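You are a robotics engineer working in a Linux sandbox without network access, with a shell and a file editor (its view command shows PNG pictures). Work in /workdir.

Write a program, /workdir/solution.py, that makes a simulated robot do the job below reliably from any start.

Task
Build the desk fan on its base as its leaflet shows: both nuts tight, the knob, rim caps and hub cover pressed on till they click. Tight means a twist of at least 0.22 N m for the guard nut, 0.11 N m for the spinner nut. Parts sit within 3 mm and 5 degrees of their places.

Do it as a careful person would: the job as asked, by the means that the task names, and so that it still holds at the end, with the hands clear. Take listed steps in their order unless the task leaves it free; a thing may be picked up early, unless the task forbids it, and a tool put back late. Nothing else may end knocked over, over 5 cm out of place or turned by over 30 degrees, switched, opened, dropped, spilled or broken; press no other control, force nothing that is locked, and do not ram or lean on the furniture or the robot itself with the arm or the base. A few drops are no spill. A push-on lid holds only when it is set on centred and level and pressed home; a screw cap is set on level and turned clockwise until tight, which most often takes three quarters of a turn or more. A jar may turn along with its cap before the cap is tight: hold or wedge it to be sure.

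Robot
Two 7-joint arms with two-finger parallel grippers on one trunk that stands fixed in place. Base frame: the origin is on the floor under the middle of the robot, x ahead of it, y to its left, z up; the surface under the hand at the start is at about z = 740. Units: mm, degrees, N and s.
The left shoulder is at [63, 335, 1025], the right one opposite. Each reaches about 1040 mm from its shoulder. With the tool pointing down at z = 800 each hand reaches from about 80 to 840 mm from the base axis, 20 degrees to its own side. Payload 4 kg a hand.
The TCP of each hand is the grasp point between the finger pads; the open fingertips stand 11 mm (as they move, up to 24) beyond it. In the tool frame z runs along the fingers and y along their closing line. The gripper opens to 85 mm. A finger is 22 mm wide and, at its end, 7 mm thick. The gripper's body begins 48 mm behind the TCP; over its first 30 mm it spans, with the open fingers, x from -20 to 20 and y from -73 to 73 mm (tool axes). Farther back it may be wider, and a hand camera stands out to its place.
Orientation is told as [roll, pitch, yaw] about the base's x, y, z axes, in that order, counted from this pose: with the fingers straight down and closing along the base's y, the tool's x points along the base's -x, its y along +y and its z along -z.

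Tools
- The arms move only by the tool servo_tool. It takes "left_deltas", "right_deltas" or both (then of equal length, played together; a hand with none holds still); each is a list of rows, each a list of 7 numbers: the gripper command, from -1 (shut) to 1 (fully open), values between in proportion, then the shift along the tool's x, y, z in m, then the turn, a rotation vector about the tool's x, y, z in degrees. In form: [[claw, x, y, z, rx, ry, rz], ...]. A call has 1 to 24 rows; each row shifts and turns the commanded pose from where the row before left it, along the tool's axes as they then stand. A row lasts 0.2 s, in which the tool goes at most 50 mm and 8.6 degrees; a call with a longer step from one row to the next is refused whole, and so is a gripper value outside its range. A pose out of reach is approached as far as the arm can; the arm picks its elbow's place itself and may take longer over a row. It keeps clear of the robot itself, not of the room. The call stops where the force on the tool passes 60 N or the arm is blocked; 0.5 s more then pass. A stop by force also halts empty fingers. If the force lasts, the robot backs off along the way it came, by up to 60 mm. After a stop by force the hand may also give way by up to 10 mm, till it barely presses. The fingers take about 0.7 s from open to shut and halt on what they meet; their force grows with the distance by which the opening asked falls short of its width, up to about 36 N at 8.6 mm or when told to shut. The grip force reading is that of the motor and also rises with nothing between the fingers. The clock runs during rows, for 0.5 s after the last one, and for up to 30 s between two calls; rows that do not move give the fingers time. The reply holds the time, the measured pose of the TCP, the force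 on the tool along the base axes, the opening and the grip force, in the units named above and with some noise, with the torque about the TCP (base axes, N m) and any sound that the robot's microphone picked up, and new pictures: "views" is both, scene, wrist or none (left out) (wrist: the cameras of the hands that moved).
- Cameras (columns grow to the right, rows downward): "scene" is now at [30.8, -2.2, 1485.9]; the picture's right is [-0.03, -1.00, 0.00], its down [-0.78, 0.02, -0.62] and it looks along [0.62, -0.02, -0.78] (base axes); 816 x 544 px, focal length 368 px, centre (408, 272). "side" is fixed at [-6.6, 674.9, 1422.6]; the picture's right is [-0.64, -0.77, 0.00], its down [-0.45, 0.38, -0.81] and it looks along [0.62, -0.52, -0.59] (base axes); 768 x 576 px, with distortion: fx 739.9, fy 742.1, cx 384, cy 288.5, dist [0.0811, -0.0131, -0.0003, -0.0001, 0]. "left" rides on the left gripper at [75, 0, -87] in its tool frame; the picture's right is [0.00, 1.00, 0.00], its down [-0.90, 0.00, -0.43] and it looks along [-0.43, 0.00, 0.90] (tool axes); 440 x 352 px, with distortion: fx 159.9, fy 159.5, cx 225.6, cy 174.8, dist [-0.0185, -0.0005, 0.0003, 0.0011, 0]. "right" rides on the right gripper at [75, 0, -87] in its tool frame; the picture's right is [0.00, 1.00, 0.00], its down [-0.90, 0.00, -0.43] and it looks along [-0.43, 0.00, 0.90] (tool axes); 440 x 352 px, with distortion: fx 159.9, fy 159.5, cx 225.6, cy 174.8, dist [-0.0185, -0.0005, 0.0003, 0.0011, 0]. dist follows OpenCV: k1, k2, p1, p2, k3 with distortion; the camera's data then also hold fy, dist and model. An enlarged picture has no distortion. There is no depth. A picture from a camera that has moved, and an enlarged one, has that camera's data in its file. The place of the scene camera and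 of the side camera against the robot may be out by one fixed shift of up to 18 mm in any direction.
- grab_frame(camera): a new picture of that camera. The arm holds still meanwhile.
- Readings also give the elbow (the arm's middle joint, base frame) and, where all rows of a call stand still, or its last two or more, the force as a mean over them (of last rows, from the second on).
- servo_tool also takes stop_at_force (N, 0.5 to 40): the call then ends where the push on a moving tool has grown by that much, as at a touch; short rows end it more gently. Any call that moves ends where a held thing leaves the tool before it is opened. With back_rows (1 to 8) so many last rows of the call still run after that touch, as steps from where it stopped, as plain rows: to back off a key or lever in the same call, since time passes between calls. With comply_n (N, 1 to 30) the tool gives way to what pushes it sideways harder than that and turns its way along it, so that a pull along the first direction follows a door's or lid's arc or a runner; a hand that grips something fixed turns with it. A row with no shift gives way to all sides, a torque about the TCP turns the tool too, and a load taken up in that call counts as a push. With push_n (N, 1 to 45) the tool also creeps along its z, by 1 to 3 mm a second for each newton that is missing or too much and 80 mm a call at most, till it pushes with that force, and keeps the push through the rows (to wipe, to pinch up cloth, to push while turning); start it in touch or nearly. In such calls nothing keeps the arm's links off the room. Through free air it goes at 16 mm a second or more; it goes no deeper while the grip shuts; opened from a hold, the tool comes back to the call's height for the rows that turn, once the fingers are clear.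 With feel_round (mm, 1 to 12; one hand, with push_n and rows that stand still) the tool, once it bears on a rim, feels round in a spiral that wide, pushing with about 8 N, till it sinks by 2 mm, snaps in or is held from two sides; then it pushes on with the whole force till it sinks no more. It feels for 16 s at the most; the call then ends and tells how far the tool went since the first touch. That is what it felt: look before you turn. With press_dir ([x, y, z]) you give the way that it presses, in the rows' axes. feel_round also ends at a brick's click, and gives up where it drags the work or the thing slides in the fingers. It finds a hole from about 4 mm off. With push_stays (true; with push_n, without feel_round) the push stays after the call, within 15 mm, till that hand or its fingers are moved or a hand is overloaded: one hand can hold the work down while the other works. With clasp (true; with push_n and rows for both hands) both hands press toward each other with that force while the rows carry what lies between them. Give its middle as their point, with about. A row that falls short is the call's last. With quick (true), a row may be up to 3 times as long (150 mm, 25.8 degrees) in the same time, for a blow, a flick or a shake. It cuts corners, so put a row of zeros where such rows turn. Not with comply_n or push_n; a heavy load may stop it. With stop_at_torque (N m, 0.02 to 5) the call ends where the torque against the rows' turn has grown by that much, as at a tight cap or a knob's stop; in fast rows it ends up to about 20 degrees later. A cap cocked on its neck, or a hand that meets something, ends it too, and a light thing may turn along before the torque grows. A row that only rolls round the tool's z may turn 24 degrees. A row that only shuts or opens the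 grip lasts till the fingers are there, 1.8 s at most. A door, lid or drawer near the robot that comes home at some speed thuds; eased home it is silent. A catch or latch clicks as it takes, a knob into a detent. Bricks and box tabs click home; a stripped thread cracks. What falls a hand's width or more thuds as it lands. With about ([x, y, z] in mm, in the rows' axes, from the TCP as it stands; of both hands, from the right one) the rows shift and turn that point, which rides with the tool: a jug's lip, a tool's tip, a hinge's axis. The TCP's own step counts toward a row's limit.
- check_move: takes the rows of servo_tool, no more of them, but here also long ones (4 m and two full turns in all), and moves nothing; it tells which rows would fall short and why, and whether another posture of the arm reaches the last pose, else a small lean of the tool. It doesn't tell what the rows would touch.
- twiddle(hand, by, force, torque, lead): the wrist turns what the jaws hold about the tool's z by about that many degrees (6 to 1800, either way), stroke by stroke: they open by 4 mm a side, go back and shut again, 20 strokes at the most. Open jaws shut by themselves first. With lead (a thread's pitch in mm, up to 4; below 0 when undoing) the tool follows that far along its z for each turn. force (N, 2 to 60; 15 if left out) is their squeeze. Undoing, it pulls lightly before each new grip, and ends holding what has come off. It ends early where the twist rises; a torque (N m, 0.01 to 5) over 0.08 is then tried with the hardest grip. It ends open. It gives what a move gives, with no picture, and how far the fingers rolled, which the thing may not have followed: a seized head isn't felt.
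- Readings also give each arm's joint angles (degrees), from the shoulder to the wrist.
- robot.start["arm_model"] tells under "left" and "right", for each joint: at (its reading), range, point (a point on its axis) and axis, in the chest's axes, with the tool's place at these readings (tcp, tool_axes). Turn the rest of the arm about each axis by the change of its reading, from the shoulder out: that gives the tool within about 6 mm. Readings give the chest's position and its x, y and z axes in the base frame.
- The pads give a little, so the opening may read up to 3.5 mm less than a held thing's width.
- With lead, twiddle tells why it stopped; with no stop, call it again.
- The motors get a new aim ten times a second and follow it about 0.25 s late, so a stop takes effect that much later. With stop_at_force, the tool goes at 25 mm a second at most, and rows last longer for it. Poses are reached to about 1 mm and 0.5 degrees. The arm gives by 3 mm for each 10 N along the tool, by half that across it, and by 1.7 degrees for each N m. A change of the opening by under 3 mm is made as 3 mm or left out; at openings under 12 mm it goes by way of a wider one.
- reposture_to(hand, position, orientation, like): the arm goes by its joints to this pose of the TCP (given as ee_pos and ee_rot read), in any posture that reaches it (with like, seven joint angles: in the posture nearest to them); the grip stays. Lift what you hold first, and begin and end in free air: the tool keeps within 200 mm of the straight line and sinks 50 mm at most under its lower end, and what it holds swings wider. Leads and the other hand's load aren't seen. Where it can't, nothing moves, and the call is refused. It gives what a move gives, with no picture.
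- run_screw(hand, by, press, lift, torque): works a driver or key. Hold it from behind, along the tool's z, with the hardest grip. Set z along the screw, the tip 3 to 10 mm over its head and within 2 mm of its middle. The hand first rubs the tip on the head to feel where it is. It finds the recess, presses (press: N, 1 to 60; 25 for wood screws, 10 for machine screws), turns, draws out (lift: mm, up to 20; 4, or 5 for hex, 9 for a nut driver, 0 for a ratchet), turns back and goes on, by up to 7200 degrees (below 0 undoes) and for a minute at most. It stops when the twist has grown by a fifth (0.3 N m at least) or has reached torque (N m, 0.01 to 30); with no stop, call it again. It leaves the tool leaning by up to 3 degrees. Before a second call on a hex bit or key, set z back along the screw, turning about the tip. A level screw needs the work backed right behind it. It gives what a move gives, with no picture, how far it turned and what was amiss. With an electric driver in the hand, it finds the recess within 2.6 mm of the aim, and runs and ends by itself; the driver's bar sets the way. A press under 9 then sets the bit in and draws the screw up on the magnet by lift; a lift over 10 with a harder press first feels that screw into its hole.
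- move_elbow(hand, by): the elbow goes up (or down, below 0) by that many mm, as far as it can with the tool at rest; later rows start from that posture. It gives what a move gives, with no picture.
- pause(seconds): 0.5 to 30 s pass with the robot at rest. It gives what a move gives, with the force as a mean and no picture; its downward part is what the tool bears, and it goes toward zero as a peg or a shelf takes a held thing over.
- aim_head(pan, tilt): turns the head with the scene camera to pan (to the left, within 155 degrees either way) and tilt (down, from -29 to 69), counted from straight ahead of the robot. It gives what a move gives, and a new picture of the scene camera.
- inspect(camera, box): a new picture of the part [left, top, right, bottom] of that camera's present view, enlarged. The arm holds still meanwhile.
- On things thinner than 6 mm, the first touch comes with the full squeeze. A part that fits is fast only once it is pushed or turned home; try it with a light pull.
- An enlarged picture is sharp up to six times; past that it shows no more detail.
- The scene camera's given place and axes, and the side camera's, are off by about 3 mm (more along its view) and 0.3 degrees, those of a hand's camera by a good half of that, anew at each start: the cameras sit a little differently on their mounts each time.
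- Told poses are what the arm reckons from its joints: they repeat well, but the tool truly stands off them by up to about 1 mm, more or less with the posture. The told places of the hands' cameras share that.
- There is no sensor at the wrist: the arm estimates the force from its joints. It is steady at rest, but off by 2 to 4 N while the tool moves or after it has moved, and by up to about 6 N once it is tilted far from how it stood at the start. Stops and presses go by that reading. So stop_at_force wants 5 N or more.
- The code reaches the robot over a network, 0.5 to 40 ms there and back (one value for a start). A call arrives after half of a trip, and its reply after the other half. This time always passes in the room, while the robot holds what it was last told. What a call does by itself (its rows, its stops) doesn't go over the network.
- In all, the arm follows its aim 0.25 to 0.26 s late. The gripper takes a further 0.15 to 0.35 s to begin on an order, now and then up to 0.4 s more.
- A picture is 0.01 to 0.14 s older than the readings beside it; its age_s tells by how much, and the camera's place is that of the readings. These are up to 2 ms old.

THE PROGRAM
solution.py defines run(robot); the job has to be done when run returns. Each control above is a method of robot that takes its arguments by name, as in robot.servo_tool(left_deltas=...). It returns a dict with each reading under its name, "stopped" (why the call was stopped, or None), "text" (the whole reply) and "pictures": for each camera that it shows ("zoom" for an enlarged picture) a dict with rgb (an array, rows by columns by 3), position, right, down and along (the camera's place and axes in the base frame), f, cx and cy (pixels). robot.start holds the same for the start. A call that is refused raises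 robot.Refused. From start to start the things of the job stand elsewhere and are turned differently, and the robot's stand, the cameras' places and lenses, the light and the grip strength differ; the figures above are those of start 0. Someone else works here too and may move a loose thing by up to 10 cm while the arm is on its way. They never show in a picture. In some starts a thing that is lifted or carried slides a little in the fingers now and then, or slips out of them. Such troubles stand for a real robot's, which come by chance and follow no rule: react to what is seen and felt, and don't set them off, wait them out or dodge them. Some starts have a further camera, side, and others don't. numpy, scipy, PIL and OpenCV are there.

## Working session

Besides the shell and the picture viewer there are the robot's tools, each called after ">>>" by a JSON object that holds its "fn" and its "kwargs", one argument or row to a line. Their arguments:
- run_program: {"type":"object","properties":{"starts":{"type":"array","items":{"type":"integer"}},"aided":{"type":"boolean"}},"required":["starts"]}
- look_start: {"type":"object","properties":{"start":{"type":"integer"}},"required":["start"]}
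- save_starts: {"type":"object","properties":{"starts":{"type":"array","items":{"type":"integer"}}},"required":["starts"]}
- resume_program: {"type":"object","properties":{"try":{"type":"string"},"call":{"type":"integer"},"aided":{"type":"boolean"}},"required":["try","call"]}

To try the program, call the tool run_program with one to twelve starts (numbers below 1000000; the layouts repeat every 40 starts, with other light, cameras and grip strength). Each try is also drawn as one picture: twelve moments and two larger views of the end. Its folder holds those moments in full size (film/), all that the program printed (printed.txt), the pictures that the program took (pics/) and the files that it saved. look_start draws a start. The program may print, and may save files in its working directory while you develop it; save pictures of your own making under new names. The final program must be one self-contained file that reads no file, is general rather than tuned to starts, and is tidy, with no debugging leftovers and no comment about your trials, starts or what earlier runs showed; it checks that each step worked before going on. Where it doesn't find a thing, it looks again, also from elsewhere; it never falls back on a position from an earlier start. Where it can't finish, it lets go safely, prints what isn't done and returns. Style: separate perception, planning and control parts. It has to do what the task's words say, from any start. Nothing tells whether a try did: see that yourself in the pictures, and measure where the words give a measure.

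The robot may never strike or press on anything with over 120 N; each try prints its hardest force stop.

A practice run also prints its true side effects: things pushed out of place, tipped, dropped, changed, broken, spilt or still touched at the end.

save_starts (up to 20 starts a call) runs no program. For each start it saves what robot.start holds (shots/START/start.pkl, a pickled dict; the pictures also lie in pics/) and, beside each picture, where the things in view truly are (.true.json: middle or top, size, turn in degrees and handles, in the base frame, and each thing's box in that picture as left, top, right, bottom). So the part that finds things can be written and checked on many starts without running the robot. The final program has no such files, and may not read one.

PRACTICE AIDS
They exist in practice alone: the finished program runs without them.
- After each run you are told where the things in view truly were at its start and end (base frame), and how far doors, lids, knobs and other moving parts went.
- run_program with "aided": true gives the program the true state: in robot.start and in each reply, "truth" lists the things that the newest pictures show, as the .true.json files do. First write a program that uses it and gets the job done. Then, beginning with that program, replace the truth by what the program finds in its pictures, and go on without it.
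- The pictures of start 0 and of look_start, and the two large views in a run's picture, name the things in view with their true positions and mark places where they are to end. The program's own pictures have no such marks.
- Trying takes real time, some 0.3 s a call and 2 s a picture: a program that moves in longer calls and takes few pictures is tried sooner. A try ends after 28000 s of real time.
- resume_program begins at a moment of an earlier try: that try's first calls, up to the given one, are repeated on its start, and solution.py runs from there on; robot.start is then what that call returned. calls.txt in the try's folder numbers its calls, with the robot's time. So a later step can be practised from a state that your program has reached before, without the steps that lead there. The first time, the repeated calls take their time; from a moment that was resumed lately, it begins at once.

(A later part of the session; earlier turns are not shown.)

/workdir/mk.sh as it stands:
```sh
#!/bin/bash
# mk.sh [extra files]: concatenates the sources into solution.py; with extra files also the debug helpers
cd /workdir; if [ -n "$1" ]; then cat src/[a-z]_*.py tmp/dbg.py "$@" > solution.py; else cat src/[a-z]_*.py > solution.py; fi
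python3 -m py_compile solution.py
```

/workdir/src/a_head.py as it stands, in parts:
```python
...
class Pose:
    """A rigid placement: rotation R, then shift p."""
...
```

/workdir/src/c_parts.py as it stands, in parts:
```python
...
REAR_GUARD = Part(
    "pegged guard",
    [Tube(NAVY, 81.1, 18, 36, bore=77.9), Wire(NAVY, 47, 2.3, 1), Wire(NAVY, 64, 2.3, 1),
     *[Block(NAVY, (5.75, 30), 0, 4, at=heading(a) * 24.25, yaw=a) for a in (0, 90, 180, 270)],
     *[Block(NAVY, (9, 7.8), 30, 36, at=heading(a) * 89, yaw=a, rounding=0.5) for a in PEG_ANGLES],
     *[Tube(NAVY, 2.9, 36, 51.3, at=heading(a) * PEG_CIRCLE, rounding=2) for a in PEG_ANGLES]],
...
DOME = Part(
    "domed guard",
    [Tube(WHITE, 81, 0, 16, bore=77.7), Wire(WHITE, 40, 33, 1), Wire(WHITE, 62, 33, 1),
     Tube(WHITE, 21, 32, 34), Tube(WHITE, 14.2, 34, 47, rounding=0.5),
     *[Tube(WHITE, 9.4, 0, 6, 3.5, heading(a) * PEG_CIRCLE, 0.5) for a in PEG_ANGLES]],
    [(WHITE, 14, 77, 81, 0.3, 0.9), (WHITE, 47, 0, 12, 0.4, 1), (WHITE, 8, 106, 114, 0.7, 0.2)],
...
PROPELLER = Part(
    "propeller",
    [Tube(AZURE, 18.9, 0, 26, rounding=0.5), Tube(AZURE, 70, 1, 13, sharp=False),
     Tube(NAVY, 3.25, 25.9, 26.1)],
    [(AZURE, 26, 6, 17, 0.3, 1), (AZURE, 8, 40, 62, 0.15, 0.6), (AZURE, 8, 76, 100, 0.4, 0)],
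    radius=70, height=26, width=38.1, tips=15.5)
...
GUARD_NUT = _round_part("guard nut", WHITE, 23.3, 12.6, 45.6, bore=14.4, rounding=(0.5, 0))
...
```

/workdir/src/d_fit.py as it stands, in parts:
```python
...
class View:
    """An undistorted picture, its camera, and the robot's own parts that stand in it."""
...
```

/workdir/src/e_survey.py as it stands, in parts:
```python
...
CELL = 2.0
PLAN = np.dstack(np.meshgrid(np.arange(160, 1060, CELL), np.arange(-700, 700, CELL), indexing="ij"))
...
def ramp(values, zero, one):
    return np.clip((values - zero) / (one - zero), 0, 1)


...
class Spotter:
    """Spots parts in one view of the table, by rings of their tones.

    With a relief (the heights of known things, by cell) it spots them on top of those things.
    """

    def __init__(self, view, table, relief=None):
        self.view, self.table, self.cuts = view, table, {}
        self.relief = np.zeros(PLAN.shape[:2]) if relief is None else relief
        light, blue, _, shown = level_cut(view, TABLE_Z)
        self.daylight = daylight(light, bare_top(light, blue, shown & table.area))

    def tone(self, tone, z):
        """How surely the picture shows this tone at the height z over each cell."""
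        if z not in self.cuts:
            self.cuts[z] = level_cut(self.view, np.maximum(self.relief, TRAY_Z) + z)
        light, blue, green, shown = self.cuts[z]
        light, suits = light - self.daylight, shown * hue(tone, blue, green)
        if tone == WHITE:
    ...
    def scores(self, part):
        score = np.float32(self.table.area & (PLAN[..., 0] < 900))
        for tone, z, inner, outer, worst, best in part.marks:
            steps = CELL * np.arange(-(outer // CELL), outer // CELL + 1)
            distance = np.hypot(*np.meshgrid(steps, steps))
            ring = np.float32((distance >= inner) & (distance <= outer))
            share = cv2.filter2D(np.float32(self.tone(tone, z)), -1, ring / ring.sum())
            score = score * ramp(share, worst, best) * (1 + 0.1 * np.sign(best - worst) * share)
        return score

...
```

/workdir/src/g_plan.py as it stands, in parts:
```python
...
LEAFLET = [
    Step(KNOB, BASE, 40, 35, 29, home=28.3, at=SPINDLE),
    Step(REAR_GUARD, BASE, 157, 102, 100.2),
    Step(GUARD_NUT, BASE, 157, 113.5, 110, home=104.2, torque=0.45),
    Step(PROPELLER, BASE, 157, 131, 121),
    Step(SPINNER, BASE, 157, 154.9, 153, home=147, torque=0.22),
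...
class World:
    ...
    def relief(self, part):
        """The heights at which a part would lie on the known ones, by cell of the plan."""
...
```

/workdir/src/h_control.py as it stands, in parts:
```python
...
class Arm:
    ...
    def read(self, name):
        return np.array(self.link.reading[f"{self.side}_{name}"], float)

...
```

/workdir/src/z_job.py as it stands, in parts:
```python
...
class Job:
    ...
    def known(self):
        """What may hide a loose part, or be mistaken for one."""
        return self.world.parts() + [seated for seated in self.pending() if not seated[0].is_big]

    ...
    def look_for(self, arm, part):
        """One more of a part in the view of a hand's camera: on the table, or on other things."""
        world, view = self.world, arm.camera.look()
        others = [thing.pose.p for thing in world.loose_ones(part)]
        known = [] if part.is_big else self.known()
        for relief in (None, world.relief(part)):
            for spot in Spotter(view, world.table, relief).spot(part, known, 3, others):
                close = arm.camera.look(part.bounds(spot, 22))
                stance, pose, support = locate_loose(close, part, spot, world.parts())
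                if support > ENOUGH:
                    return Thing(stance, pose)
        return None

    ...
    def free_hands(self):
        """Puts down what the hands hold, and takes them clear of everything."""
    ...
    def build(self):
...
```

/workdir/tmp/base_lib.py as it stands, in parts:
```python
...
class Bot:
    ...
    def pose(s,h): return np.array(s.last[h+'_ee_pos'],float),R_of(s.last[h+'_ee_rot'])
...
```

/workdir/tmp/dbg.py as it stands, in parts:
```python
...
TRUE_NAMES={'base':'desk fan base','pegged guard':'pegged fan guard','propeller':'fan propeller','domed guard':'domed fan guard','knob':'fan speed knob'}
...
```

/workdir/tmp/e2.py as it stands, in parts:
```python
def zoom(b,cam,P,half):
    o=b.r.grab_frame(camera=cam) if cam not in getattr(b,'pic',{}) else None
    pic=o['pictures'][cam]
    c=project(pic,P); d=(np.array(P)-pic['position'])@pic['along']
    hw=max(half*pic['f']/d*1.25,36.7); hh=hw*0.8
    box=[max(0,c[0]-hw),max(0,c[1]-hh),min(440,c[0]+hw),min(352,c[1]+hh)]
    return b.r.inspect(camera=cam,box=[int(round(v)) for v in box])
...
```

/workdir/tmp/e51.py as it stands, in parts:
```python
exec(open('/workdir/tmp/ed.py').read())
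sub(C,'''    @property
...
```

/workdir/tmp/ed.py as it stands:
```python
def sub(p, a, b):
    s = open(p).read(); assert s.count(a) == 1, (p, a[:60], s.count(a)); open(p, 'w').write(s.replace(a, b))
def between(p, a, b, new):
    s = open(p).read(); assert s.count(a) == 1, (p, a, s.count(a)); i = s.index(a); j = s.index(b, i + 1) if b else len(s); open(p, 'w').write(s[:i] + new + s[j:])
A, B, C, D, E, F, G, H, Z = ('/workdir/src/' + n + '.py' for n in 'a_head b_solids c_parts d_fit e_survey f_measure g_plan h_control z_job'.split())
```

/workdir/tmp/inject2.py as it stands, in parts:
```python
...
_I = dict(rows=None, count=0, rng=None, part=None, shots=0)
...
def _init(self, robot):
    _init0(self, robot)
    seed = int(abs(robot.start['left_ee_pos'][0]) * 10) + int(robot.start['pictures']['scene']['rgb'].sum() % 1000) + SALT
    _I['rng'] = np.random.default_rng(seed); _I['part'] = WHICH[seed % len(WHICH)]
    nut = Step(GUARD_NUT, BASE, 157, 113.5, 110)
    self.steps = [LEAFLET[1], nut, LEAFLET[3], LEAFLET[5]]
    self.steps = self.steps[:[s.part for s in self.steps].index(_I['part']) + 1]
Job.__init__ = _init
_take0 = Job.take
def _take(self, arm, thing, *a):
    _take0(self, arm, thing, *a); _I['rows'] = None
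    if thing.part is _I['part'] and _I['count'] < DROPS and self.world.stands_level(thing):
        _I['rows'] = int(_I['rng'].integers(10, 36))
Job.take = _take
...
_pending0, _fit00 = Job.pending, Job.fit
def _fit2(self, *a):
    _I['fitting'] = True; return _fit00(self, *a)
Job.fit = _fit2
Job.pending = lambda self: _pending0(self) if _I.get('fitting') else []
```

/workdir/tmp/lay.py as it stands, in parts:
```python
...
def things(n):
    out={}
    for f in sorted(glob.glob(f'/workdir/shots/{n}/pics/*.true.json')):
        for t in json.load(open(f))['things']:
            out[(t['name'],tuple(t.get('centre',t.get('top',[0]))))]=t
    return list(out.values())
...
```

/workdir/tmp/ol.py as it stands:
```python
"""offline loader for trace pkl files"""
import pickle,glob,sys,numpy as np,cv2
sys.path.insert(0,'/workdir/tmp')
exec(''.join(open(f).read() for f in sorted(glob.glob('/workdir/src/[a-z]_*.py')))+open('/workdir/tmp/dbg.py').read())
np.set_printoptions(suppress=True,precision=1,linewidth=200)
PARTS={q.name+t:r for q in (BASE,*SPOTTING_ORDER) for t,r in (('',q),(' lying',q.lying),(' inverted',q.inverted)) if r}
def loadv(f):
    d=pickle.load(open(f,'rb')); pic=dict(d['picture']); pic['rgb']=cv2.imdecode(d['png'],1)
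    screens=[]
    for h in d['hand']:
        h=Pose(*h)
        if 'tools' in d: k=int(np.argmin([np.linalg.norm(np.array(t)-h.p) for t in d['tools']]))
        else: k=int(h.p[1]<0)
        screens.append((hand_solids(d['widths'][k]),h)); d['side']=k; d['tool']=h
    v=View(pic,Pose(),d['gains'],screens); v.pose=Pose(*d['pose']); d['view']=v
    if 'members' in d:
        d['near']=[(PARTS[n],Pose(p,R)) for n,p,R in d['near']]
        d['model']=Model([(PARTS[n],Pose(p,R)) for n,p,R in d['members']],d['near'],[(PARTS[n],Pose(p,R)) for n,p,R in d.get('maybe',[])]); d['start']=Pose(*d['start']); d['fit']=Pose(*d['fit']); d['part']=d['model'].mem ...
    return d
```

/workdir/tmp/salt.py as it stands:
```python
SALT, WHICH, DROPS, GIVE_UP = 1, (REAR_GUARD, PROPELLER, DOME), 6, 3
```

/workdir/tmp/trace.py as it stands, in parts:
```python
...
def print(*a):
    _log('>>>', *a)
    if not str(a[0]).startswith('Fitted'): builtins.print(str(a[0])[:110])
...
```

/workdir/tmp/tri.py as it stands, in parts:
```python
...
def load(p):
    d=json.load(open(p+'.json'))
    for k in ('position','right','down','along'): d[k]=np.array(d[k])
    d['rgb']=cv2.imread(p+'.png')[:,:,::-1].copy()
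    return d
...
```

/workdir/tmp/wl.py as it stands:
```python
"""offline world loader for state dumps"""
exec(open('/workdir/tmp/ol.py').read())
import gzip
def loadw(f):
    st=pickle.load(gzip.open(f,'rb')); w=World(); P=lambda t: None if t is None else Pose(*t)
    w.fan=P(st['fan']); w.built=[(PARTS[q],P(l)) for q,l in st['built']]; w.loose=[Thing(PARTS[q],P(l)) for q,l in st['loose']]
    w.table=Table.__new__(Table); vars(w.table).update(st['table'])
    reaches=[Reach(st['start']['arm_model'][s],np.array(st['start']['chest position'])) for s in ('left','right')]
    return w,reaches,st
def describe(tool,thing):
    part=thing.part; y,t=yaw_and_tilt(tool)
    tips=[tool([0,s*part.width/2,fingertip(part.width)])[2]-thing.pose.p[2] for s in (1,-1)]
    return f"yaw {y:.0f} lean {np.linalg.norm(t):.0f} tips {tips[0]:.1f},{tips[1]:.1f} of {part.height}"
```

```bash
cd /workdir && sed -n '/#346/,$p' runs/055_start4/trace.txt | grep -v "STATE\|move repeated\|right_elbow\|free_hands\|locate_base\|survey\|touch  |\|loose \[\|true  \[" | cut -c1-190 | head -60; ls runs/055_start4/pics | sed -n 20,40p
```

```text
[ 662.4 #346]    gripped [507.  130.3 797. ] [  0.1   0.3 118. ] w 4.8 wrist -18 grasp [ -0.8 -79.1  45. ]
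[ 664.1 #347] set_down left
[ 676.0 #351]    lowered left touch True at [ 0.7 -0.1  7.3] F [-1.6  0.2 -1.1] foot [580.2 320.1   5.6]
[ 678.6 #353]    set down as pegged guard [580. 320. 744.] [ -0.2   1.2 178.4] [  2.  42. -13.  88.  12.  50. -18.]
[ 678.6 #353] take left pegged guard 
[ 680.1 #355]    o062_locate_loose_pegged_guard [580.3 320.3 744. ] yaw 88.4 tilt 0.0 s 0.99 moved [0.3 0.3 0. ] err [ 0.3 -0.7  0. ] yaw 0.4 cpu 0.6
[ 683.9 #357]    o063_locate_loose_pegged_guard [580.5 320.3 744. ] yaw 88.3 tilt 0.0 s 0.98 moved [0.2 0.  0. ] err [ 0.5 -0.7  0. ] yaw 0.3 cpu 0.6
[ 688.7 #359]    lowered left touch False at [ 0.2 -0.2 -0. ] F [-0.9  0.8 -1.8] foot 
[ 689.8 #360]    gripped [578.1 240.7 789.5] [  0.    0.1 178.4] w 4.3 wrist 18 grasp [  0.1 -79.6  45.5]
[ 691.5 #361] put_on left pegged guard
[ 695.8 #365]    o065_locate_held_pegged_guard [632.8  80.8 938.2] yaw 11.8 tilt 0.2 s 0.91 moved [-0.3 -0.4  0. ] err [ 0.8 -1.2  1.2] yaw -0.2 cpu 0.2
[ 695.8 #365]       free [-0.5  0.1  0.8] tilt 0.7 s 0.90
[ 700.9 #367] DROPPED pegged guard at [437.   9. 948.]
[ 700.9 #367]    MOVE FAILED left [437.3   8.8 948.5] [-0.2 -0.1 -0.5] [ 20.  34. -33.  84.  20.  68.  22.] w 0.0
[ 700.9 #367] >>> Trouble the left arm was stopped: emulated
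[ 708.2 #373] >>> drop 4 pegged guard: rel [  6.  -2. 128.] tilt 5
[ 733.3 #390]    o069_locate_seated_pegged_guard [511.2  24.  842.7] yaw -168.5 tilt 4.8 s 0.92 moved [-3.3 -0.9  2.5] err [ 2.2 -1.   7.7] TRUETILT 5 yaw -0.5 cpu 0.2
[ 733.3 #390] take left pegged guard 
[ 735.7 #392]    o070_locate_loose_pegged_guard [511.   23.9 843. ] yaw -168.5 tilt 4.6 s 0.89 moved [-0.2 -0.1  0.3] err [ 2.  -1.1  8. ] TRUETILT 5 yaw -0.5 cpu 6.2
[ 743.4 #394]    o071_locate_loose_pegged_guard [511.1  23.9 842.7] yaw -168.4 tilt 4.7 s 0.88 moved [ 0.2 -0.  -0.3] err [ 2.1 -1.1  7.7] TRUETILT 5 yaw -0.4 cpu 5.9
[ 753.6 #396]    lowered left touch False at [ 0.5 -0.   0. ] F [-1.2  0.4 -0.4] foot 
[ 754.9 #397]    gripped [494.1 101.1 887.8] [   0.1   -0.2 -168.7] w 4.8 wrist 52 grasp [ 1.7 79.  45.3]
[ 756.6 #398] set_down left
[ 769.2 #403]    lowered left touch True at [0.1 0.3 6.1] F [-1.3  0.7 -1.6] foot [579.8 320.2   4.3]
[ 771.8 #405]    set down as pegged guard [580. 320. 744.] [  0.2  -4.9 177.9] [-19.  47. -22.  79.  18.  62.  -4.]
[ 771.8 #405] take left pegged guard 
[ 775.0 #408]    o072_locate_loose_pegged_guard [581.3 320.9 744. ] yaw 179.5 tilt 0.0 s 0.99 moved [1.3 0.9 0. ] err [ 0.3 -0.1  0. ] yaw -0.5 cpu 0.7
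[ 780.3 #411]    o073_locate_loose_pegged_guard [581.7 320.1 744. ] yaw 179.6 tilt 0.0 s 0.97 moved [ 0.4 -0.8  0. ] err [ 0.7 -0.9  0. ] yaw -0.4 cpu 0.5
[ 785.1 #413]    lowered left touch False at [-0.3 -0.6 -0.4] F [-0.7 -1.1 -1.9] foot 
[ 786.4 #414]    gripped [582.1 399.3 790. ] [  0.    0.1 179.8] w 4.8 wrist 8 grasp [-0.2 79.2 46. ]
[ 788.1 #415] put_on left pegged guard
[ 792.4 #419]    o075_locate_held_pegged_guard [ 513.3 -106.9  939.9] yaw -168.6 tilt 0.3 s 0.85 moved [1.1 0.4 0. ] err [ 0.3 -0.9  0.9] yaw -1.6 cpu 0.2
[ 792.4 #419]       free [-0.   0.6  0.9] tilt 0.6 s 0.87
[ 802.5 #423]    lowered left touch True at [0.1 0.1 2.5] F [-1.7 -0.2 -0.1] foot [514.9  24.1 100. ]
[ 807.6 #427]    o077_locate_seated_pegged_guard [515.1  24.7 840.2] yaw -167.6 tilt 0.1 s 0.91 moved [0.  0.1 0. ] err [ 0.1 -1.3  0.2] yaw -0.6 cpu 0.2
[ 807.6 #427] >>> Fitted the pegged guard.
015_zoom.png
017_zoom.json
017_zoom.png
033_zoom.json
033_zoom.png
034_zoom.json
034_zoom.png
035_zoom.json
035_zoom.png
040_zoom.json
040_zoom.png
041_zoom.json
041_zoom.png
046_zoom.json
046_zoom.png
047_zoom.json
047_zoom.png
054_zoom.json
054_zoom.png
055_zoom.json
055_zoom.png
```

```bash
cd /workdir && grep -c thud runs/055_start*/trace.txt runs/054_start*/trace.txt runs/051_start*/trace.txt runs/043_start*/trace.txt | grep -v ":0"; grep -h -B1 -A1 thud runs/055_start{4,27,0,8}/trace.txt | cut -c1-170; sed -n '206,212p' runs/055_start4/calls.txt | cut -c1-300; grep -rl "dropped, not" runs/*/ --include=*.txt --include=*.json | head
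```

```text
runs/055_start27/trace.txt:2
runs/055_start4/trace.txt:1
runs/054_start1/trace.txt:1
runs/054_start12/trace.txt:1
runs/054_start4/trace.txt:1
runs/054_start5/trace.txt:1
runs/051_start249/trace.txt:1
runs/051_start254/trace.txt:1
runs/043_start121/trace.txt:1
runs/043_start123/trace.txt:1
runs/043_start127/trace.txt:1
runs/043_start130/trace.txt:1
runs/043_start139/trace.txt:2
runs/043_start143/trace.txt:1
runs/043_start148/trace.txt:1
[ 351.0 #206] put_on left pegged guard
[ 356.7 #208]    servo_tool left None thud | p [556.8  81.  984.8] F [ 0.   1.  -1.9] w 0.0
[ 356.7 #208] DROPPED pegged guard at [557.  81. 985.]
--
[ 103.2 #66] put_on left pegged guard
[ 108.7 #68]    servo_tool left None thud | p [459.7 -85.1 984.5] F [-0.2 -1.1  0.5] w 0.0
[ 108.7 #68] DROPPED pegged guard at [460. -85. 984.]
--
[ 251.9 #139] put_on left pegged guard
[ 256.4 #141]    servo_tool left None thud | p [490.1 213.3 984.3] F [0.1 0.4 0.8] w 0.0
[ 256.4 #141] DROPPED pegged guard at [490. 213. 984.]
206 351.0 s servo_tool
207 352.6 s servo_tool
208 356.7 s servo_tool
209 357.5 s servo_tool
210 358.2 s servo_tool
211 361.3 s servo_tool
212 362.4 s aim_head
```

```bash
cd /workdir && printf 'def run(robot):\n    robot.pause(seconds=1)\n' > solution.py
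```

```text
(no output)
```

>>> {"fn": "resume_program", "kwargs": {
  "try": "055_start4",
  "call": 251
}}

```text
start 4: the program ran to its end; ended at 439 s after 1 calls; force stops 0; side effects: none; picture: runs/056_start4/film.png
truly, at the start (base frame, mm): desk fan base middle [633.0, 71.0, 818.0], turned -78.0 degrees; pegged fan guard middle [621.0, 281.0, 770.0], turned -90.0 degrees; fan propeller middle [533.0, -135.0, 757.0], turned -78.0 degrees; domed fan guard middle [635.0, -308.0, 767.0], turned -89.0 degrees; guard nut middle [675.0, 421.0, 750.0], turned -90.0 degrees; spinner nut middle [605.0, 421.0, 751.0], turned -90.0 degrees; rim cap middle [488.0, 365.0, 751.0], turned -90.0 degrees; rim cap middle [489.0, 315.0, 751.0], turned -90.0 degrees; rim cap middle [489.0, 265.0, 751.0], turned -90.0 degrees; rim cap middle [489.0, 215.0, 751.0], turned -90.0 degrees; hub cover middle [509.0, -356.0, 752.0], turned 177.0 degrees; fan speed knob middle [474.0, 527.0, 748.0], turned 132.0 degrees; fan blade tray middle [591.0, -236.0, 745.0], turned -89.0 degrees; fan nuts tray middle [591.0, 321.0, 745.0], turned -90.0 degrees; desk fan leaflet middle [863.0, -219.0, 873.0], turned -92.0 degrees
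truly, at the end (base frame, mm): desk fan base middle [483.0, 18.0, 818.0], turned -78.0 degrees; pegged fan guard middle [603.0, 155.0, 775.0], turned -141.0 degrees; fan propeller middle [533.0, -135.0, 757.0], turned -78.0 degrees; domed fan guard middle [635.0, -308.0, 767.0], turned -89.0 degrees; guard nut middle [675.0, 421.0, 750.0], turned -90.0 degrees; spinner nut middle [605.0, 421.0, 751.0], turned -90.0 degrees; rim cap middle [488.0, 365.0, 751.0], turned -90.0 degrees; rim cap middle [489.0, 315.0, 751.0], turned -90.0 degrees; rim cap middle [489.0, 265.0, 751.0], turned -90.0 degrees; rim cap middle [489.0, 215.0, 751.0], turned -90.0 degrees; hub cover middle [509.0, -356.0, 752.0], turned 177.0 degrees; fan speed knob middle [474.0, 527.0, 748.0], turned 132.0 degrees; fan blade tray middle [591.0, -236.0, 745.0], turned -89.0 degrees; fan nuts tray middle [591.0, 321.0, 745.0], turned -90.0 degrees; stock card middle [90.0, -567.0, 851.0], turned -176.0 degrees; teal t-shirt middle [864.0, 193.0, 788.0], its own corners (two of the hem, then the upper outer ends) [[770.0, 184.0, 749.0], [874.0, 212.0, 746.0], [783.0, 64.0, 756.0], [795.0, 252.0, 745.0]], the middle of its top edge [974.0, 160.0, 749.0], 12% lying open
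```

>>> {"fn": "resume_program", "kwargs": {
  "try": "055_start4",
  "call": 360
}}

```text
start 4: the program ran to its end; ended at 683 s after 1 calls; force stops 0; side effects: dfan tray a is still touched; picture: runs/057_start4/film.png
truly, at the start (base frame, mm): desk fan base middle [633.0, 71.0, 818.0], turned -78.0 degrees; pegged fan guard middle [621.0, 281.0, 770.0], turned -90.0 degrees; fan propeller middle [533.0, -135.0, 757.0], turned -78.0 degrees; domed fan guard middle [635.0, -308.0, 767.0], turned -89.0 degrees; guard nut middle [675.0, 421.0, 750.0], turned -90.0 degrees; spinner nut middle [605.0, 421.0, 751.0], turned -90.0 degrees; rim cap middle [488.0, 365.0, 751.0], turned -90.0 degrees; rim cap middle [489.0, 315.0, 751.0], turned -90.0 degrees; rim cap middle [489.0, 265.0, 751.0], turned -90.0 degrees; rim cap middle [489.0, 215.0, 751.0], turned -90.0 degrees; hub cover middle [509.0, -356.0, 752.0], turned 177.0 degrees; fan speed knob middle [474.0, 527.0, 748.0], turned 132.0 degrees; fan blade tray middle [591.0, -236.0, 745.0], turned -89.0 degrees; fan nuts tray middle [591.0, 321.0, 745.0], turned -90.0 degrees; desk fan leaflet middle [863.0, -219.0, 873.0], turned -92.0 degrees
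truly, at the end (base frame, mm): desk fan base middle [491.0, 23.0, 818.0], turned -81.0 degrees; pegged fan guard middle [627.0, 145.0, 774.0], turned -139.0 degrees; fan propeller middle [533.0, -135.0, 757.0], turned -78.0 degrees; domed fan guard middle [635.0, -308.0, 767.0], turned -89.0 degrees; guard nut middle [675.0, 421.0, 750.0], turned -90.0 degrees; spinner nut middle [680.0, 358.0, 751.0], turned -82.0 degrees; rim cap middle [488.0, 365.0, 751.0], turned -90.0 degrees; rim cap middle [489.0, 315.0, 751.0], turned -90.0 degrees; rim cap middle [489.0, 265.0, 751.0], turned -90.0 degrees; rim cap middle [489.0, 215.0, 751.0], turned -90.0 degrees; hub cover middle [509.0, -356.0, 752.0], turned 177.0 degrees; fan speed knob middle [474.0, 527.0, 748.0], turned 132.0 degrees; fan nuts tray middle [591.0, 320.0, 745.0], turned -90.0 degrees; teal t-shirt middle [864.0, 193.0, 788.0], its own corners (two of the hem, then the upper outer ends) [[770.0, 184.0, 749.0], [874.0, 212.0, 746.0], [783.0, 64.0, 756.0], [795.0, 252.0, 745.0]], the middle of its top edge [974.0, 160.0, 749.0], 12% lying open; laundry tub middle [872.0, 170.0, 782.0], turned -90.0 degrees; stock card middle [90.0, -567.0, 851.0], turned -176.0 degrees
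```

```bash
cd /workdir
cat > tmp/a4.py <<'EOF'
exec(open('/workdir/tmp/wl.py').read())
import json,os,time
def scores(self, part, slack):
    score = np.float32(self.table.area & (PLAN[..., 0] < 900))
    for tone, z, inner, outer, worst, best in part.marks:
        steps = CELL * np.arange(-(outer // CELL), outer // CELL + 1)
        distance = np.hypot(*np.meshgrid(steps, steps))
        ring = np.float32((distance >= inner) & (distance <= outer))
        t=np.float32(self.tone(tone, z))
        if slack: t=(cv2.dilate if best>worst else cv2.erode)(t,np.ones((slack,slack),np.uint8))
        share = cv2.filter2D(t, -1, ring / ring.sum())
        score = score * ramp(share, worst, best) * (1 + 0.1 * np.sign(best - worst) * share)
    return score
def picview(run,n,st):
    j=json.load(open(f'runs/{run}/pics/{n:03d}_zoom.json')); rgb=cv2.imread(f'runs/{run}/pics/{n:03d}_zoom.png')[...,::-1].copy()
    j['rgb']=rgb; return j
CASES=[('055_start4',72,REAR_GUARD,(621,75,756),(92,94,97,99,101,103)),('054_start4',89,REAR_GUARD,(616,98,756),None),('054_start0',123,PROPELLER,(523,-16,862),None),('054_start15',143,DOME,(533,-2,892),None),('054_start7',140,DOME,None,None)]
for run,n,part,c,calls in CASES:
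    w,reaches,st=loadw(f'runs/{run}/state_{n}.pkl.gz')
    if calls is None:
        calls=[int(l.split('#')[1].split(']')[0]) for l in open(f'runs/{run}/trace.txt') if 'look_for' in l][:3]
    if c is None: c=np.array([t for t in loadv(f'runs/{run}/d1_r0.pkl')['truth'] if t['name']==TRUE_NAMES[part.name]][0]['centre'])
    rel=w.relief(part)
    fs=sorted(int(f[:3]) for f in os.listdir(f'runs/{run}/pics') if f.endswith('zoom.json'))
    for k in calls:
        while True:
            k=max(f for f in fs if f<=k); pic=picview(run,k,st)
            if pic['f']<170: break
            k-=1
        v=View(pic,Pose(),st['cams'][1][1] if pic['position'][1]>0 else st['cams'][2][1])
        out=[]
        for r in (None,rel):
            sp=Spotter(v,w.table,r)
            for slack in (0,5,9):
                sc=scores(sp,part,slack); res=[]
                for _ in range(2):
                    cell=np.unravel_index(sc.argmax(),sc.shape); p=np.r_[PLAN[cell],max(744,sp.relief[cell])]
                    ray=(p-v.pose.p); q=v.pose.p+ray*(c[2]-v.pose.p[2])/ray[2]
                    if sc[cell]>0.15: res.append(f'{sc[cell]:.2f}:{np.linalg.norm((q-c)[:2]):.0f},{p[2]-c[2]:.0f}')
                    sc[np.linalg.norm(PLAN-PLAN[cell],axis=2)<60]=0
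                out.append(f's{slack} '+' '.join(res))
        print(run,k,' | '.join(out))
EOF
python3 tmp/a4.py
```

```text
055_start4 54 s0  | s5  | s9  | s0  | s5  | s9 
055_start4 54 s0  | s5  | s9  | s0  | s5  | s9 
055_start4 54 s0  | s5  | s9  | s0  | s5  | s9 
055_start4 54 s0  | s5  | s9  | s0  | s5  | s9 
055_start4 54 s0  | s5  | s9  | s0  | s5  | s9 
055_start4 54 s0  | s5  | s9  | s0  | s5  | s9 
054_start4 74 s0  | s5  | s9  | s0  | s5  | s9 
054_start4 74 s0  | s5  | s9  | s0  | s5  | s9 
054_start4 74 s0  | s5  | s9  | s0  | s5  | s9 
054_start0 89 s0  | s5 0.70:98,-118 | s9 1.12:110,-118 0.71:73,-118 | s0  | s5 0.81:96,-118 0.52:74,-21 | s9 1.15:86,-118 1.00:78,-118
054_start0 89 s0  | s5 0.70:98,-118 | s9 1.12:110,-118 0.71:73,-118 | s0  | s5 0.81:96,-118 0.52:74,-21 | s9 1.15:86,-118 1.00:78,-118
054_start0 89 s0  | s5 0.70:98,-118 | s9 1.12:110,-118 0.71:73,-118 | s0  | s5 0.81:96,-118 0.52:74,-21 | s9 1.15:86,-118 1.00:78,-118
054_start15 86 s0 0.69:34,-148 0.58:251,-148 | s5 1.20:253,-148 1.16:244,-148 | s9 1.21:255,-148 1.20:245,-148 | s0 0.58:251,-148 0.38:240,-148 | s5 1.20:253,-148 1.16:244,-148 | s9 1.21:255,-148 1.20:245,-148
054_start15 86 s0 0.69:34,-148 0.58:251,-148 | s5 1.20:253,-148 1.16:244,-148 | s9 1.21:255,-148 1.20:245,-148 | s0 0.58:251,-148 0.38:240,-148 | s5 1.20:253,-148 1.16:244,-148 | s9 1.21:255,-148 1.20:245,-148
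054_start15 86 s0 0.69:34,-148 0.58:251,-148 | s5 1.20:253,-148 1.16:244,-148 | s9 1.21:255,-148 1.20:245,-148 | s0 0.58:251,-148 0.38:240,-148 | s5 1.20:253,-148 1.16:244,-148 | s9 1.21:255,-148 1.20:245,-148
054_start7 86 s0 0.70:306,-23 0.61:214,-23 | s5 1.19:297,-23 1.17:252,-23 | s9 1.21:315,-23 1.20:248,-23 | s0 0.70:306,-23 0.57:260,-23 | s5 1.19:297,-23 1.17:252,-23 | s9 1.21:315,-23 1.20:248,-23
054_start7 86 s0 0.70:306,-23 0.61:214,-23 | s5 1.19:297,-23 1.17:252,-23 | s9 1.21:315,-23 1.20:248,-23 | s0 0.70:306,-23 0.57:260,-23 | s5 1.19:297,-23 1.17:252,-23 | s9 1.21:315,-23 1.20:248,-23
054_start7 86 s0 0.70:306,-23 0.61:214,-23 | s5 1.19:297,-23 1.17:252,-23 | s9 1.21:315,-23 1.20:248,-23 | s0 0.70:306,-23 0.57:260,-23 | s5 1.19:297,-23 1.17:252,-23 | s9 1.21:315,-23 1.20:248,-23
```

```bash
cd /workdir && ls runs/055_start4/pics | wc -l; python3 - <<'EOF'
import json,glob
for f in sorted(glob.glob('/workdir/runs/055_start4/pics/*zoom.json'))[:70]:
    j=json.load(open(f)); print(f[-13:-10],round(j['f']),[round(v) for v in j['position']],end=' | ')
print(j)
EOF
```

```text
306
008 478 [29, 0, 1484] | 009 1583 [29, 0, 1484] | 011 146 [701, 154, 1072] | 012 205 [701, 154, 1072] | 015 207 [678, 3, 1072] | 017 188 [668, 3, 1033] | 033 146 [466, 84, 1032] | 034 471 [466, 84, 1032] | 035 626 [466, 84, 1032] | 040 544 [562, -36, 1031] | 041 625 [562, -36, 1031] | 046 520 [589, -66, 1032] | 047 678 [589, -66, 1032] | 054 146 [557, 87, 1033] | 055 498 [557, 87, 1033] | 056 640 [557, 87, 1033] | 062 414 [470, -39, 1032] | 063 637 [470, -39, 1032] | 067 401 [448, -75, 1032] | 069 686 [448, -75, 1032] | 073 398 [695, 361, 1072] | 075 214 [697, 358, 930] | 089 478 [29, 0, 1484] | 090 2418 [29, 0, 1484] | 091 478 [29, 0, 1484] | 093 476 [695, 46, 1102] | 096 431 [632, 152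, 1102] | 100 616 [574, 23, 1102] | 103 478 [29, 0, 1484] | 104 2001 [29, 0, 1484] | 107 554 [575, -19, 1072] | 109 561 [576, -18, 1073] | 112 146 [576, -18, 1103] | 114 146 [533, 96, 1102] | 118 146 [453, -20, 1102] | 120 146 [494, 414, 1103] | 123 146 [735, 408, 1103] | 125 146 [732, 106, 1103] | 127 146 [486, 93, 1102] | 131 146 [486, -91, 1100] | 134 146 [731, -105, 1102] | 136 146 [735, -408, 1101] | 138 146 [494, -413, 1101] | 144 478 [29, 0, 1484] | 145 2013 [29, 0, 1484] | 147 556 [574, -21, 1072] | 149 556 [575, -18, 1072] | 152 146 [576, -19, 1103] | 154 146 [532, 97, 1102] | 158 146 [453, -20, 1102] | 160 146 [494, 414, 1103] | 162 146 [735, 408, 1101] | 164 146 [731, 105, 1102] | 167 146 [485, 93, 1103] | 170 146 [485, -92, 1101] | 172 146 [732, -105, 1101] | 174 146 [735, -408, 1102] | 177 146 [494, -412, 1101] | 182 478 [29, 0, 1484] | 183 2013 [29, 0, 1484] | 185 556 [574, -21, 1073] | 187 561 [575, -18, 1073] | 190 146 [577, -19, 1103] | 192 146 [533, 97, 1103] | 195 146 [454, -20, 1102] | 198 146 [494, 413, 1103] | 200 146 [735, 408, 1103] | 202 146 [731, 105, 1102] | 204 146 [485, 93, 1103] | 207 146 [486, -92, 1102] | {'position': [486.0, -91.8, 1101.7], 'right': [0.4941, -0.8694, -0.0043], 'down': [-0.7847, -0.4481, 0.4283], 'along': [-0.3743, -0.2083, -0.9036], 'f': 146.0, 'cx': 226.7, 'cy': 174.3, 'age_s': 0.043}
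```

```bash
cd /workdir && python3 - <<'EOF'
s=open('tmp/a4.py').read()
i=s.index("    for k in calls:"); j=s.index("        v=View(pic")
s=s[:i]+"""    ks=[k for k in fs if (lambda j: j['f']<175 and 1095<j['position'][2]<1110)(json.load(open(f'runs/{run}/pics/{k:03d}_zoom.json')))][:7]
    for k in ks:
        pic=picview(run,k,st)
"""+s[j:]
open('tmp/a4.py','w').write(s)
EOF
python3 tmp/a4.py
```

```text
055_start4 112 s0 0.20:6,-12 | s5 0.75:5,-12 | s9 0.88:9,-12 | s0  | s5 0.58:9,12 | s9 0.77:16,12
055_start4 114 s0 0.17:2,-12 | s5 0.78:4,-12 | s9 0.89:8,-12 | s0  | s5 0.57:11,12 | s9 0.88:15,12
055_start4 118 s0  | s5 0.75:5,-12 | s9 1.08:10,-12 | s0  | s5 0.60:11,12 | s9 0.98:16,12 0.23:39,102
055_start4 120 s0  | s5 0.25:8,-12 | s9 0.39:3,-12 | s0  | s5  | s9 
055_start4 123 s0  | s5 0.33:8,-12 | s9 0.65:12,-12 | s0  | s5 0.47:7,12 | s9 0.74:8,12
055_start4 125 s0  | s5  | s9 0.17:2,-12 | s0  | s5  | s9 
055_start4 127 s0  | s5 0.31:5,-12 | s9 0.42:5,-12 | s0  | s5  | s9 0.25:11,12
054_start4 142 s0 0.32:6,-12 | s5 0.90:7,-12 | s9 0.99:11,-12 0.29:49,-12 | s0  | s5 0.71:14,12 | s9 1.02:17,12 0.17:56,102
054_start4 147 s0 0.31:1,-12 | s5 0.87:4,-12 | s9 0.99:6,-12 | s0 0.20:8,12 | s5 0.69:10,12 | s9 0.98:17,12
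054_start4 153 s0 0.31:4,-12 | s5 0.89:9,-12 | s9 1.12:8,-12 | s0 0.20:16,12 | s5 0.59:10,12 | s9 0.86:18,12 0.22:37,102
054_start4 157 s0  | s5 0.36:11,-12 | s9 0.48:15,-12 | s0  | s5  | s9 0.19:13,12
054_start4 160 s0  | s5  | s9 0.25:7,-12 | s0  | s5 0.24:5,12 | s9 0.41:7,12
054_start4 162 s0  | s5  | s9 0.51:0,-12 | s0  | s5  | s9 0.30:12,12
054_start4 164 s0  | s5 0.49:7,-12 | s9 0.58:10,-12 0.19:54,-12 | s0  | s5 0.35:5,12 | s9 0.47:9,12 0.17:69,-12
054_start0 170 s0 0.37:27,-118 0.34:60,-118 | s5 0.62:60,-118 0.58:37,-118 | s9 0.95:55,-118 0.80:44,-118 | s0 0.87:2,14 | s5 1.16:7,14 0.60:57,14 | s9 1.18:12,14 0.50:57,14
054_start0 175 s0 0.48:58,-118 0.39:62,-118 | s5 0.75:57,-118 0.72:56,-118 | s9 0.90:60,-118 0.89:64,-118 | s0 0.77:5,14 0.73:45,-118 | s5 1.04:13,14 0.96:44,-118 | s9 1.13:18,14 1.06:66,-118
054_start0 193 s0 0.36:27,-118 0.34:60,-118 | s5 0.61:60,-118 0.58:37,-118 | s9 0.93:54,-118 0.80:44,-118 | s0 0.88:3,14 | s5 1.17:7,14 0.59:57,14 | s9 1.18:9,14 0.47:63,-21
054_start0 198 s0 0.48:59,-118 0.39:52,-118 | s5 0.74:57,-118 0.72:56,-118 | s9 0.90:60,-118 0.89:65,-118 | s0 0.78:5,14 0.73:45,-118 | s5 1.04:13,14 0.96:44,-118 | s9 1.13:18,14 1.06:38,-118
054_start0 205 s0 0.37:29,-118 0.31:26,-118 | s5 0.64:38,-118 0.57:41,-118 | s9 0.91:17,-118 0.81:40,-118 | s0 0.68:3,1 | s5 1.03:5,1 | s9 1.17:9,1 0.48:61,14
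054_start0 208 s0  | s5  | s9  | s0  | s5  | s9 
054_start0 211 s0 0.48:65,-118 0.36:57,-118 | s5 0.71:47,-118 0.70:68,-118 | s9 1.02:57,-118 0.84:69,-118 | s0 0.52:34,1 0.48:65,-118 | s5 1.03:30,1 0.75:70,-118 | s9 1.16:32,1 1.06:67,-118
054_start15 199 s0 0.96:2,-148 0.40:44,-148 | s5 1.21:0,-148 1.20:39,-148 | s9 1.21:33,-148 1.21:11,-148 | s0 0.48:5,-5 | s5 1.21:8,-5 0.46:51,-5 | s9 1.21:10,-5 0.66:64,-5
054_start15 203 s0 0.79:22,-148 0.28:56,-148 | s5 1.20:19,-148 1.19:27,-148 | s9 1.21:19,-148 1.20:51,-148 | s0 0.70:1,-5 0.19:183,-148 | s5 1.20:7,-5 0.79:52,-5 | s9 1.20:11,-5 1.04:51,-148
054_start15 209 s0 0.58:21,-148 0.38:215,-148 | s5 1.19:37,-148 1.19:28,-148 | s9 1.21:28,-148 1.21:17,-148 | s0 0.52:2,-5 0.38:215,-148 | s5 1.20:3,-5 0.68:100,-148 | s9 1.20:19,-5 0.99:98,-148
054_start15 217 s0  | s5  | s9 0.17:209,-148 | s0  | s5  | s9 
054_start15 219 s0 0.32:18,-148 0.31:245,-148 | s5 0.95:21,-148 0.75:55,-148 | s9 1.15:19,-148 0.95:58,-148 | s0 0.32:18,-148 | s5 0.95:21,-148 0.75:55,-148 | s9 1.15:19,-148 0.95:58,-148
054_start15 223 s0 0.65:22,-148 0.24:157,-148 | s5 1.20:23,-148 1.12:33,-148 | s9 1.21:23,-148 1.21:53,-148 | s0 0.29:24,-148 0.28:3,-5 | s5 1.03:26,-148 1.01:58,-148 | s9 1.21:55,-148 1.18:24,-148
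054_start15 225 s0  | s5 1.12:41,-148 0.80:40,-148 | s9 1.21:42,-148 1.11:46,-148 | s0  | s5 0.28:74,-5 0.18:83,-5 | s9 0.57:14,-5 0.44:73,-5
054_start7 211 s0  | s5 0.61:17,-23 0.33:81,-23 | s9 1.07:21,-23 0.57:83,-23 | s0  | s5 0.74:28,-23 0.41:83,109 | s9 1.11:37,-23 0.71:71,109
054_start7 213 s0  | s5 0.23:337,-23 0.19:192,-23 | s9 0.57:329,-23 0.38:247,-23 | s0  | s5 0.23:337,-23 0.19:192,-23 | s9 0.57:329,-23 0.55:51,-23
054_start7 216 s0 0.32:548,-23 0.18:336,-23 | s5 0.52:551,-23 0.32:281,-23 | s9 0.67:14,-23 0.66:557,-23 | s0 0.32:548,-23 0.18:336,-23 | s5 0.52:551,-23 0.32:281,-23 | s9 0.67:44,-23 0.66:557,-23
054_start7 219 s0  | s5 0.23:234,-23 0.16:187,-23 | s9 0.46:230,-23 0.30:190,-23 | s0  | s5  | s9 
054_start7 221 s0 0.77:278,-23 0.59:291,-23 | s5 0.88:277,-23 0.87:159,-23 | s9 1.03:108,-23 1.02:163,-23 | s0 0.77:278,-23 0.69:296,-23 | s5 1.00:290,-23 0.88:277,-23 | s9 1.15:286,-23 1.03:108,-23
054_start7 225 s0  | s5 0.29:64,-23 0.24:86,-23 | s9 0.66:58,-23 0.64:85,-23 | s0  | s5 0.31:54,-23 0.29:64,-23 | s9 0.72:52,74 0.66:58,-23
054_start7 227 s0  | s5  | s9 0.27:194,-23 | s0  | s5  | s9 0.26:198,120 0.24:92,120
```

```bash
cd /workdir && cat > tmp/e52.py <<'EOF'
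exec(open('/workdir/tmp/ed.py').read())
sub(E,'''    With a relief (the heights of known things, by cell) it spots them on top of those things.
    """

    def __init__(self, view, table, relief=None):
        self.view, self.table, self.cuts = view, table, {}
''','''    With a relief (the heights of known things, by cell) it spots them on top of those things.
    With slack, a ring may be that far out of its place, as on a part that leans.
    """

    def __init__(self, view, table, relief=None, slack=0.0):
        self.view, self.table, self.cuts = view, table, {}
        self.leeway = np.ones((int(2 * slack / CELL) + 1,) * 2, np.uint8)
''')
sub(E,'''            share = cv2.filter2D(np.float32(self.tone(tone, z)), -1, ring / ring.sum())
''','''            at_best = cv2.dilate if best > worst else cv2.erode
            shown = at_best(np.float32(self.tone(tone, z)), self.leeway)
            share = cv2.filter2D(shown, -1, ring / ring.sum())
''')
sub(Z,'''        known = [] if part.is_big else self.known()
        for relief in (None, world.relief(part)):
            for spot in Spotter(view, world.table, relief).spot(part, known, 3, others):
''','''        known, slack = ([], 4) if part.is_big else (self.known(), 0)
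        for relief in (None, world.relief(part)):
            for spot in Spotter(view, world.table, relief, slack).spot(part, known, 3, others):
''')
p='/workdir/tmp/inject2.py'
sub(p,'''    self.steps = self.steps[:[s.part for s in self.steps].index(_I['part']) + 1]
''','''    self.steps += [s for s in LEAFLET if s.part not in (REAR_GUARD, GUARD_NUT, PROPELLER, DOME)]
''')
sub(p,'''    _I['fitting'] = True; return _fit00(self, *a)
''','''    _I['fitting'] = True
    if self.world.built[-1][0] is _I['part']: raise Done
    return _fit00(self, *a)
class Done(Exception): pass
def run(robot):
    job = Job(robot)
    try: job.build()
    except Done: pass
    except Trouble: print('Not done')
    try: job.free_hands()
    except Trouble: pass
''')
sub(p,"_I['rng'].integers(10, 36)","_I['rng'].integers(8, 24)")
open('/workdir/tmp/salt.py','w').write("SALT, WHICH, DROPS, GIVE_UP = 2, (REAR_GUARD, PROPELLER, DOME), 5, 3\n")
EOF
python3 tmp/e52.py && ./mk.sh tmp/trace.py tmp/inject2.py tmp/salt.py; cp -r src bak/src_058
```

```text
(no output)
```

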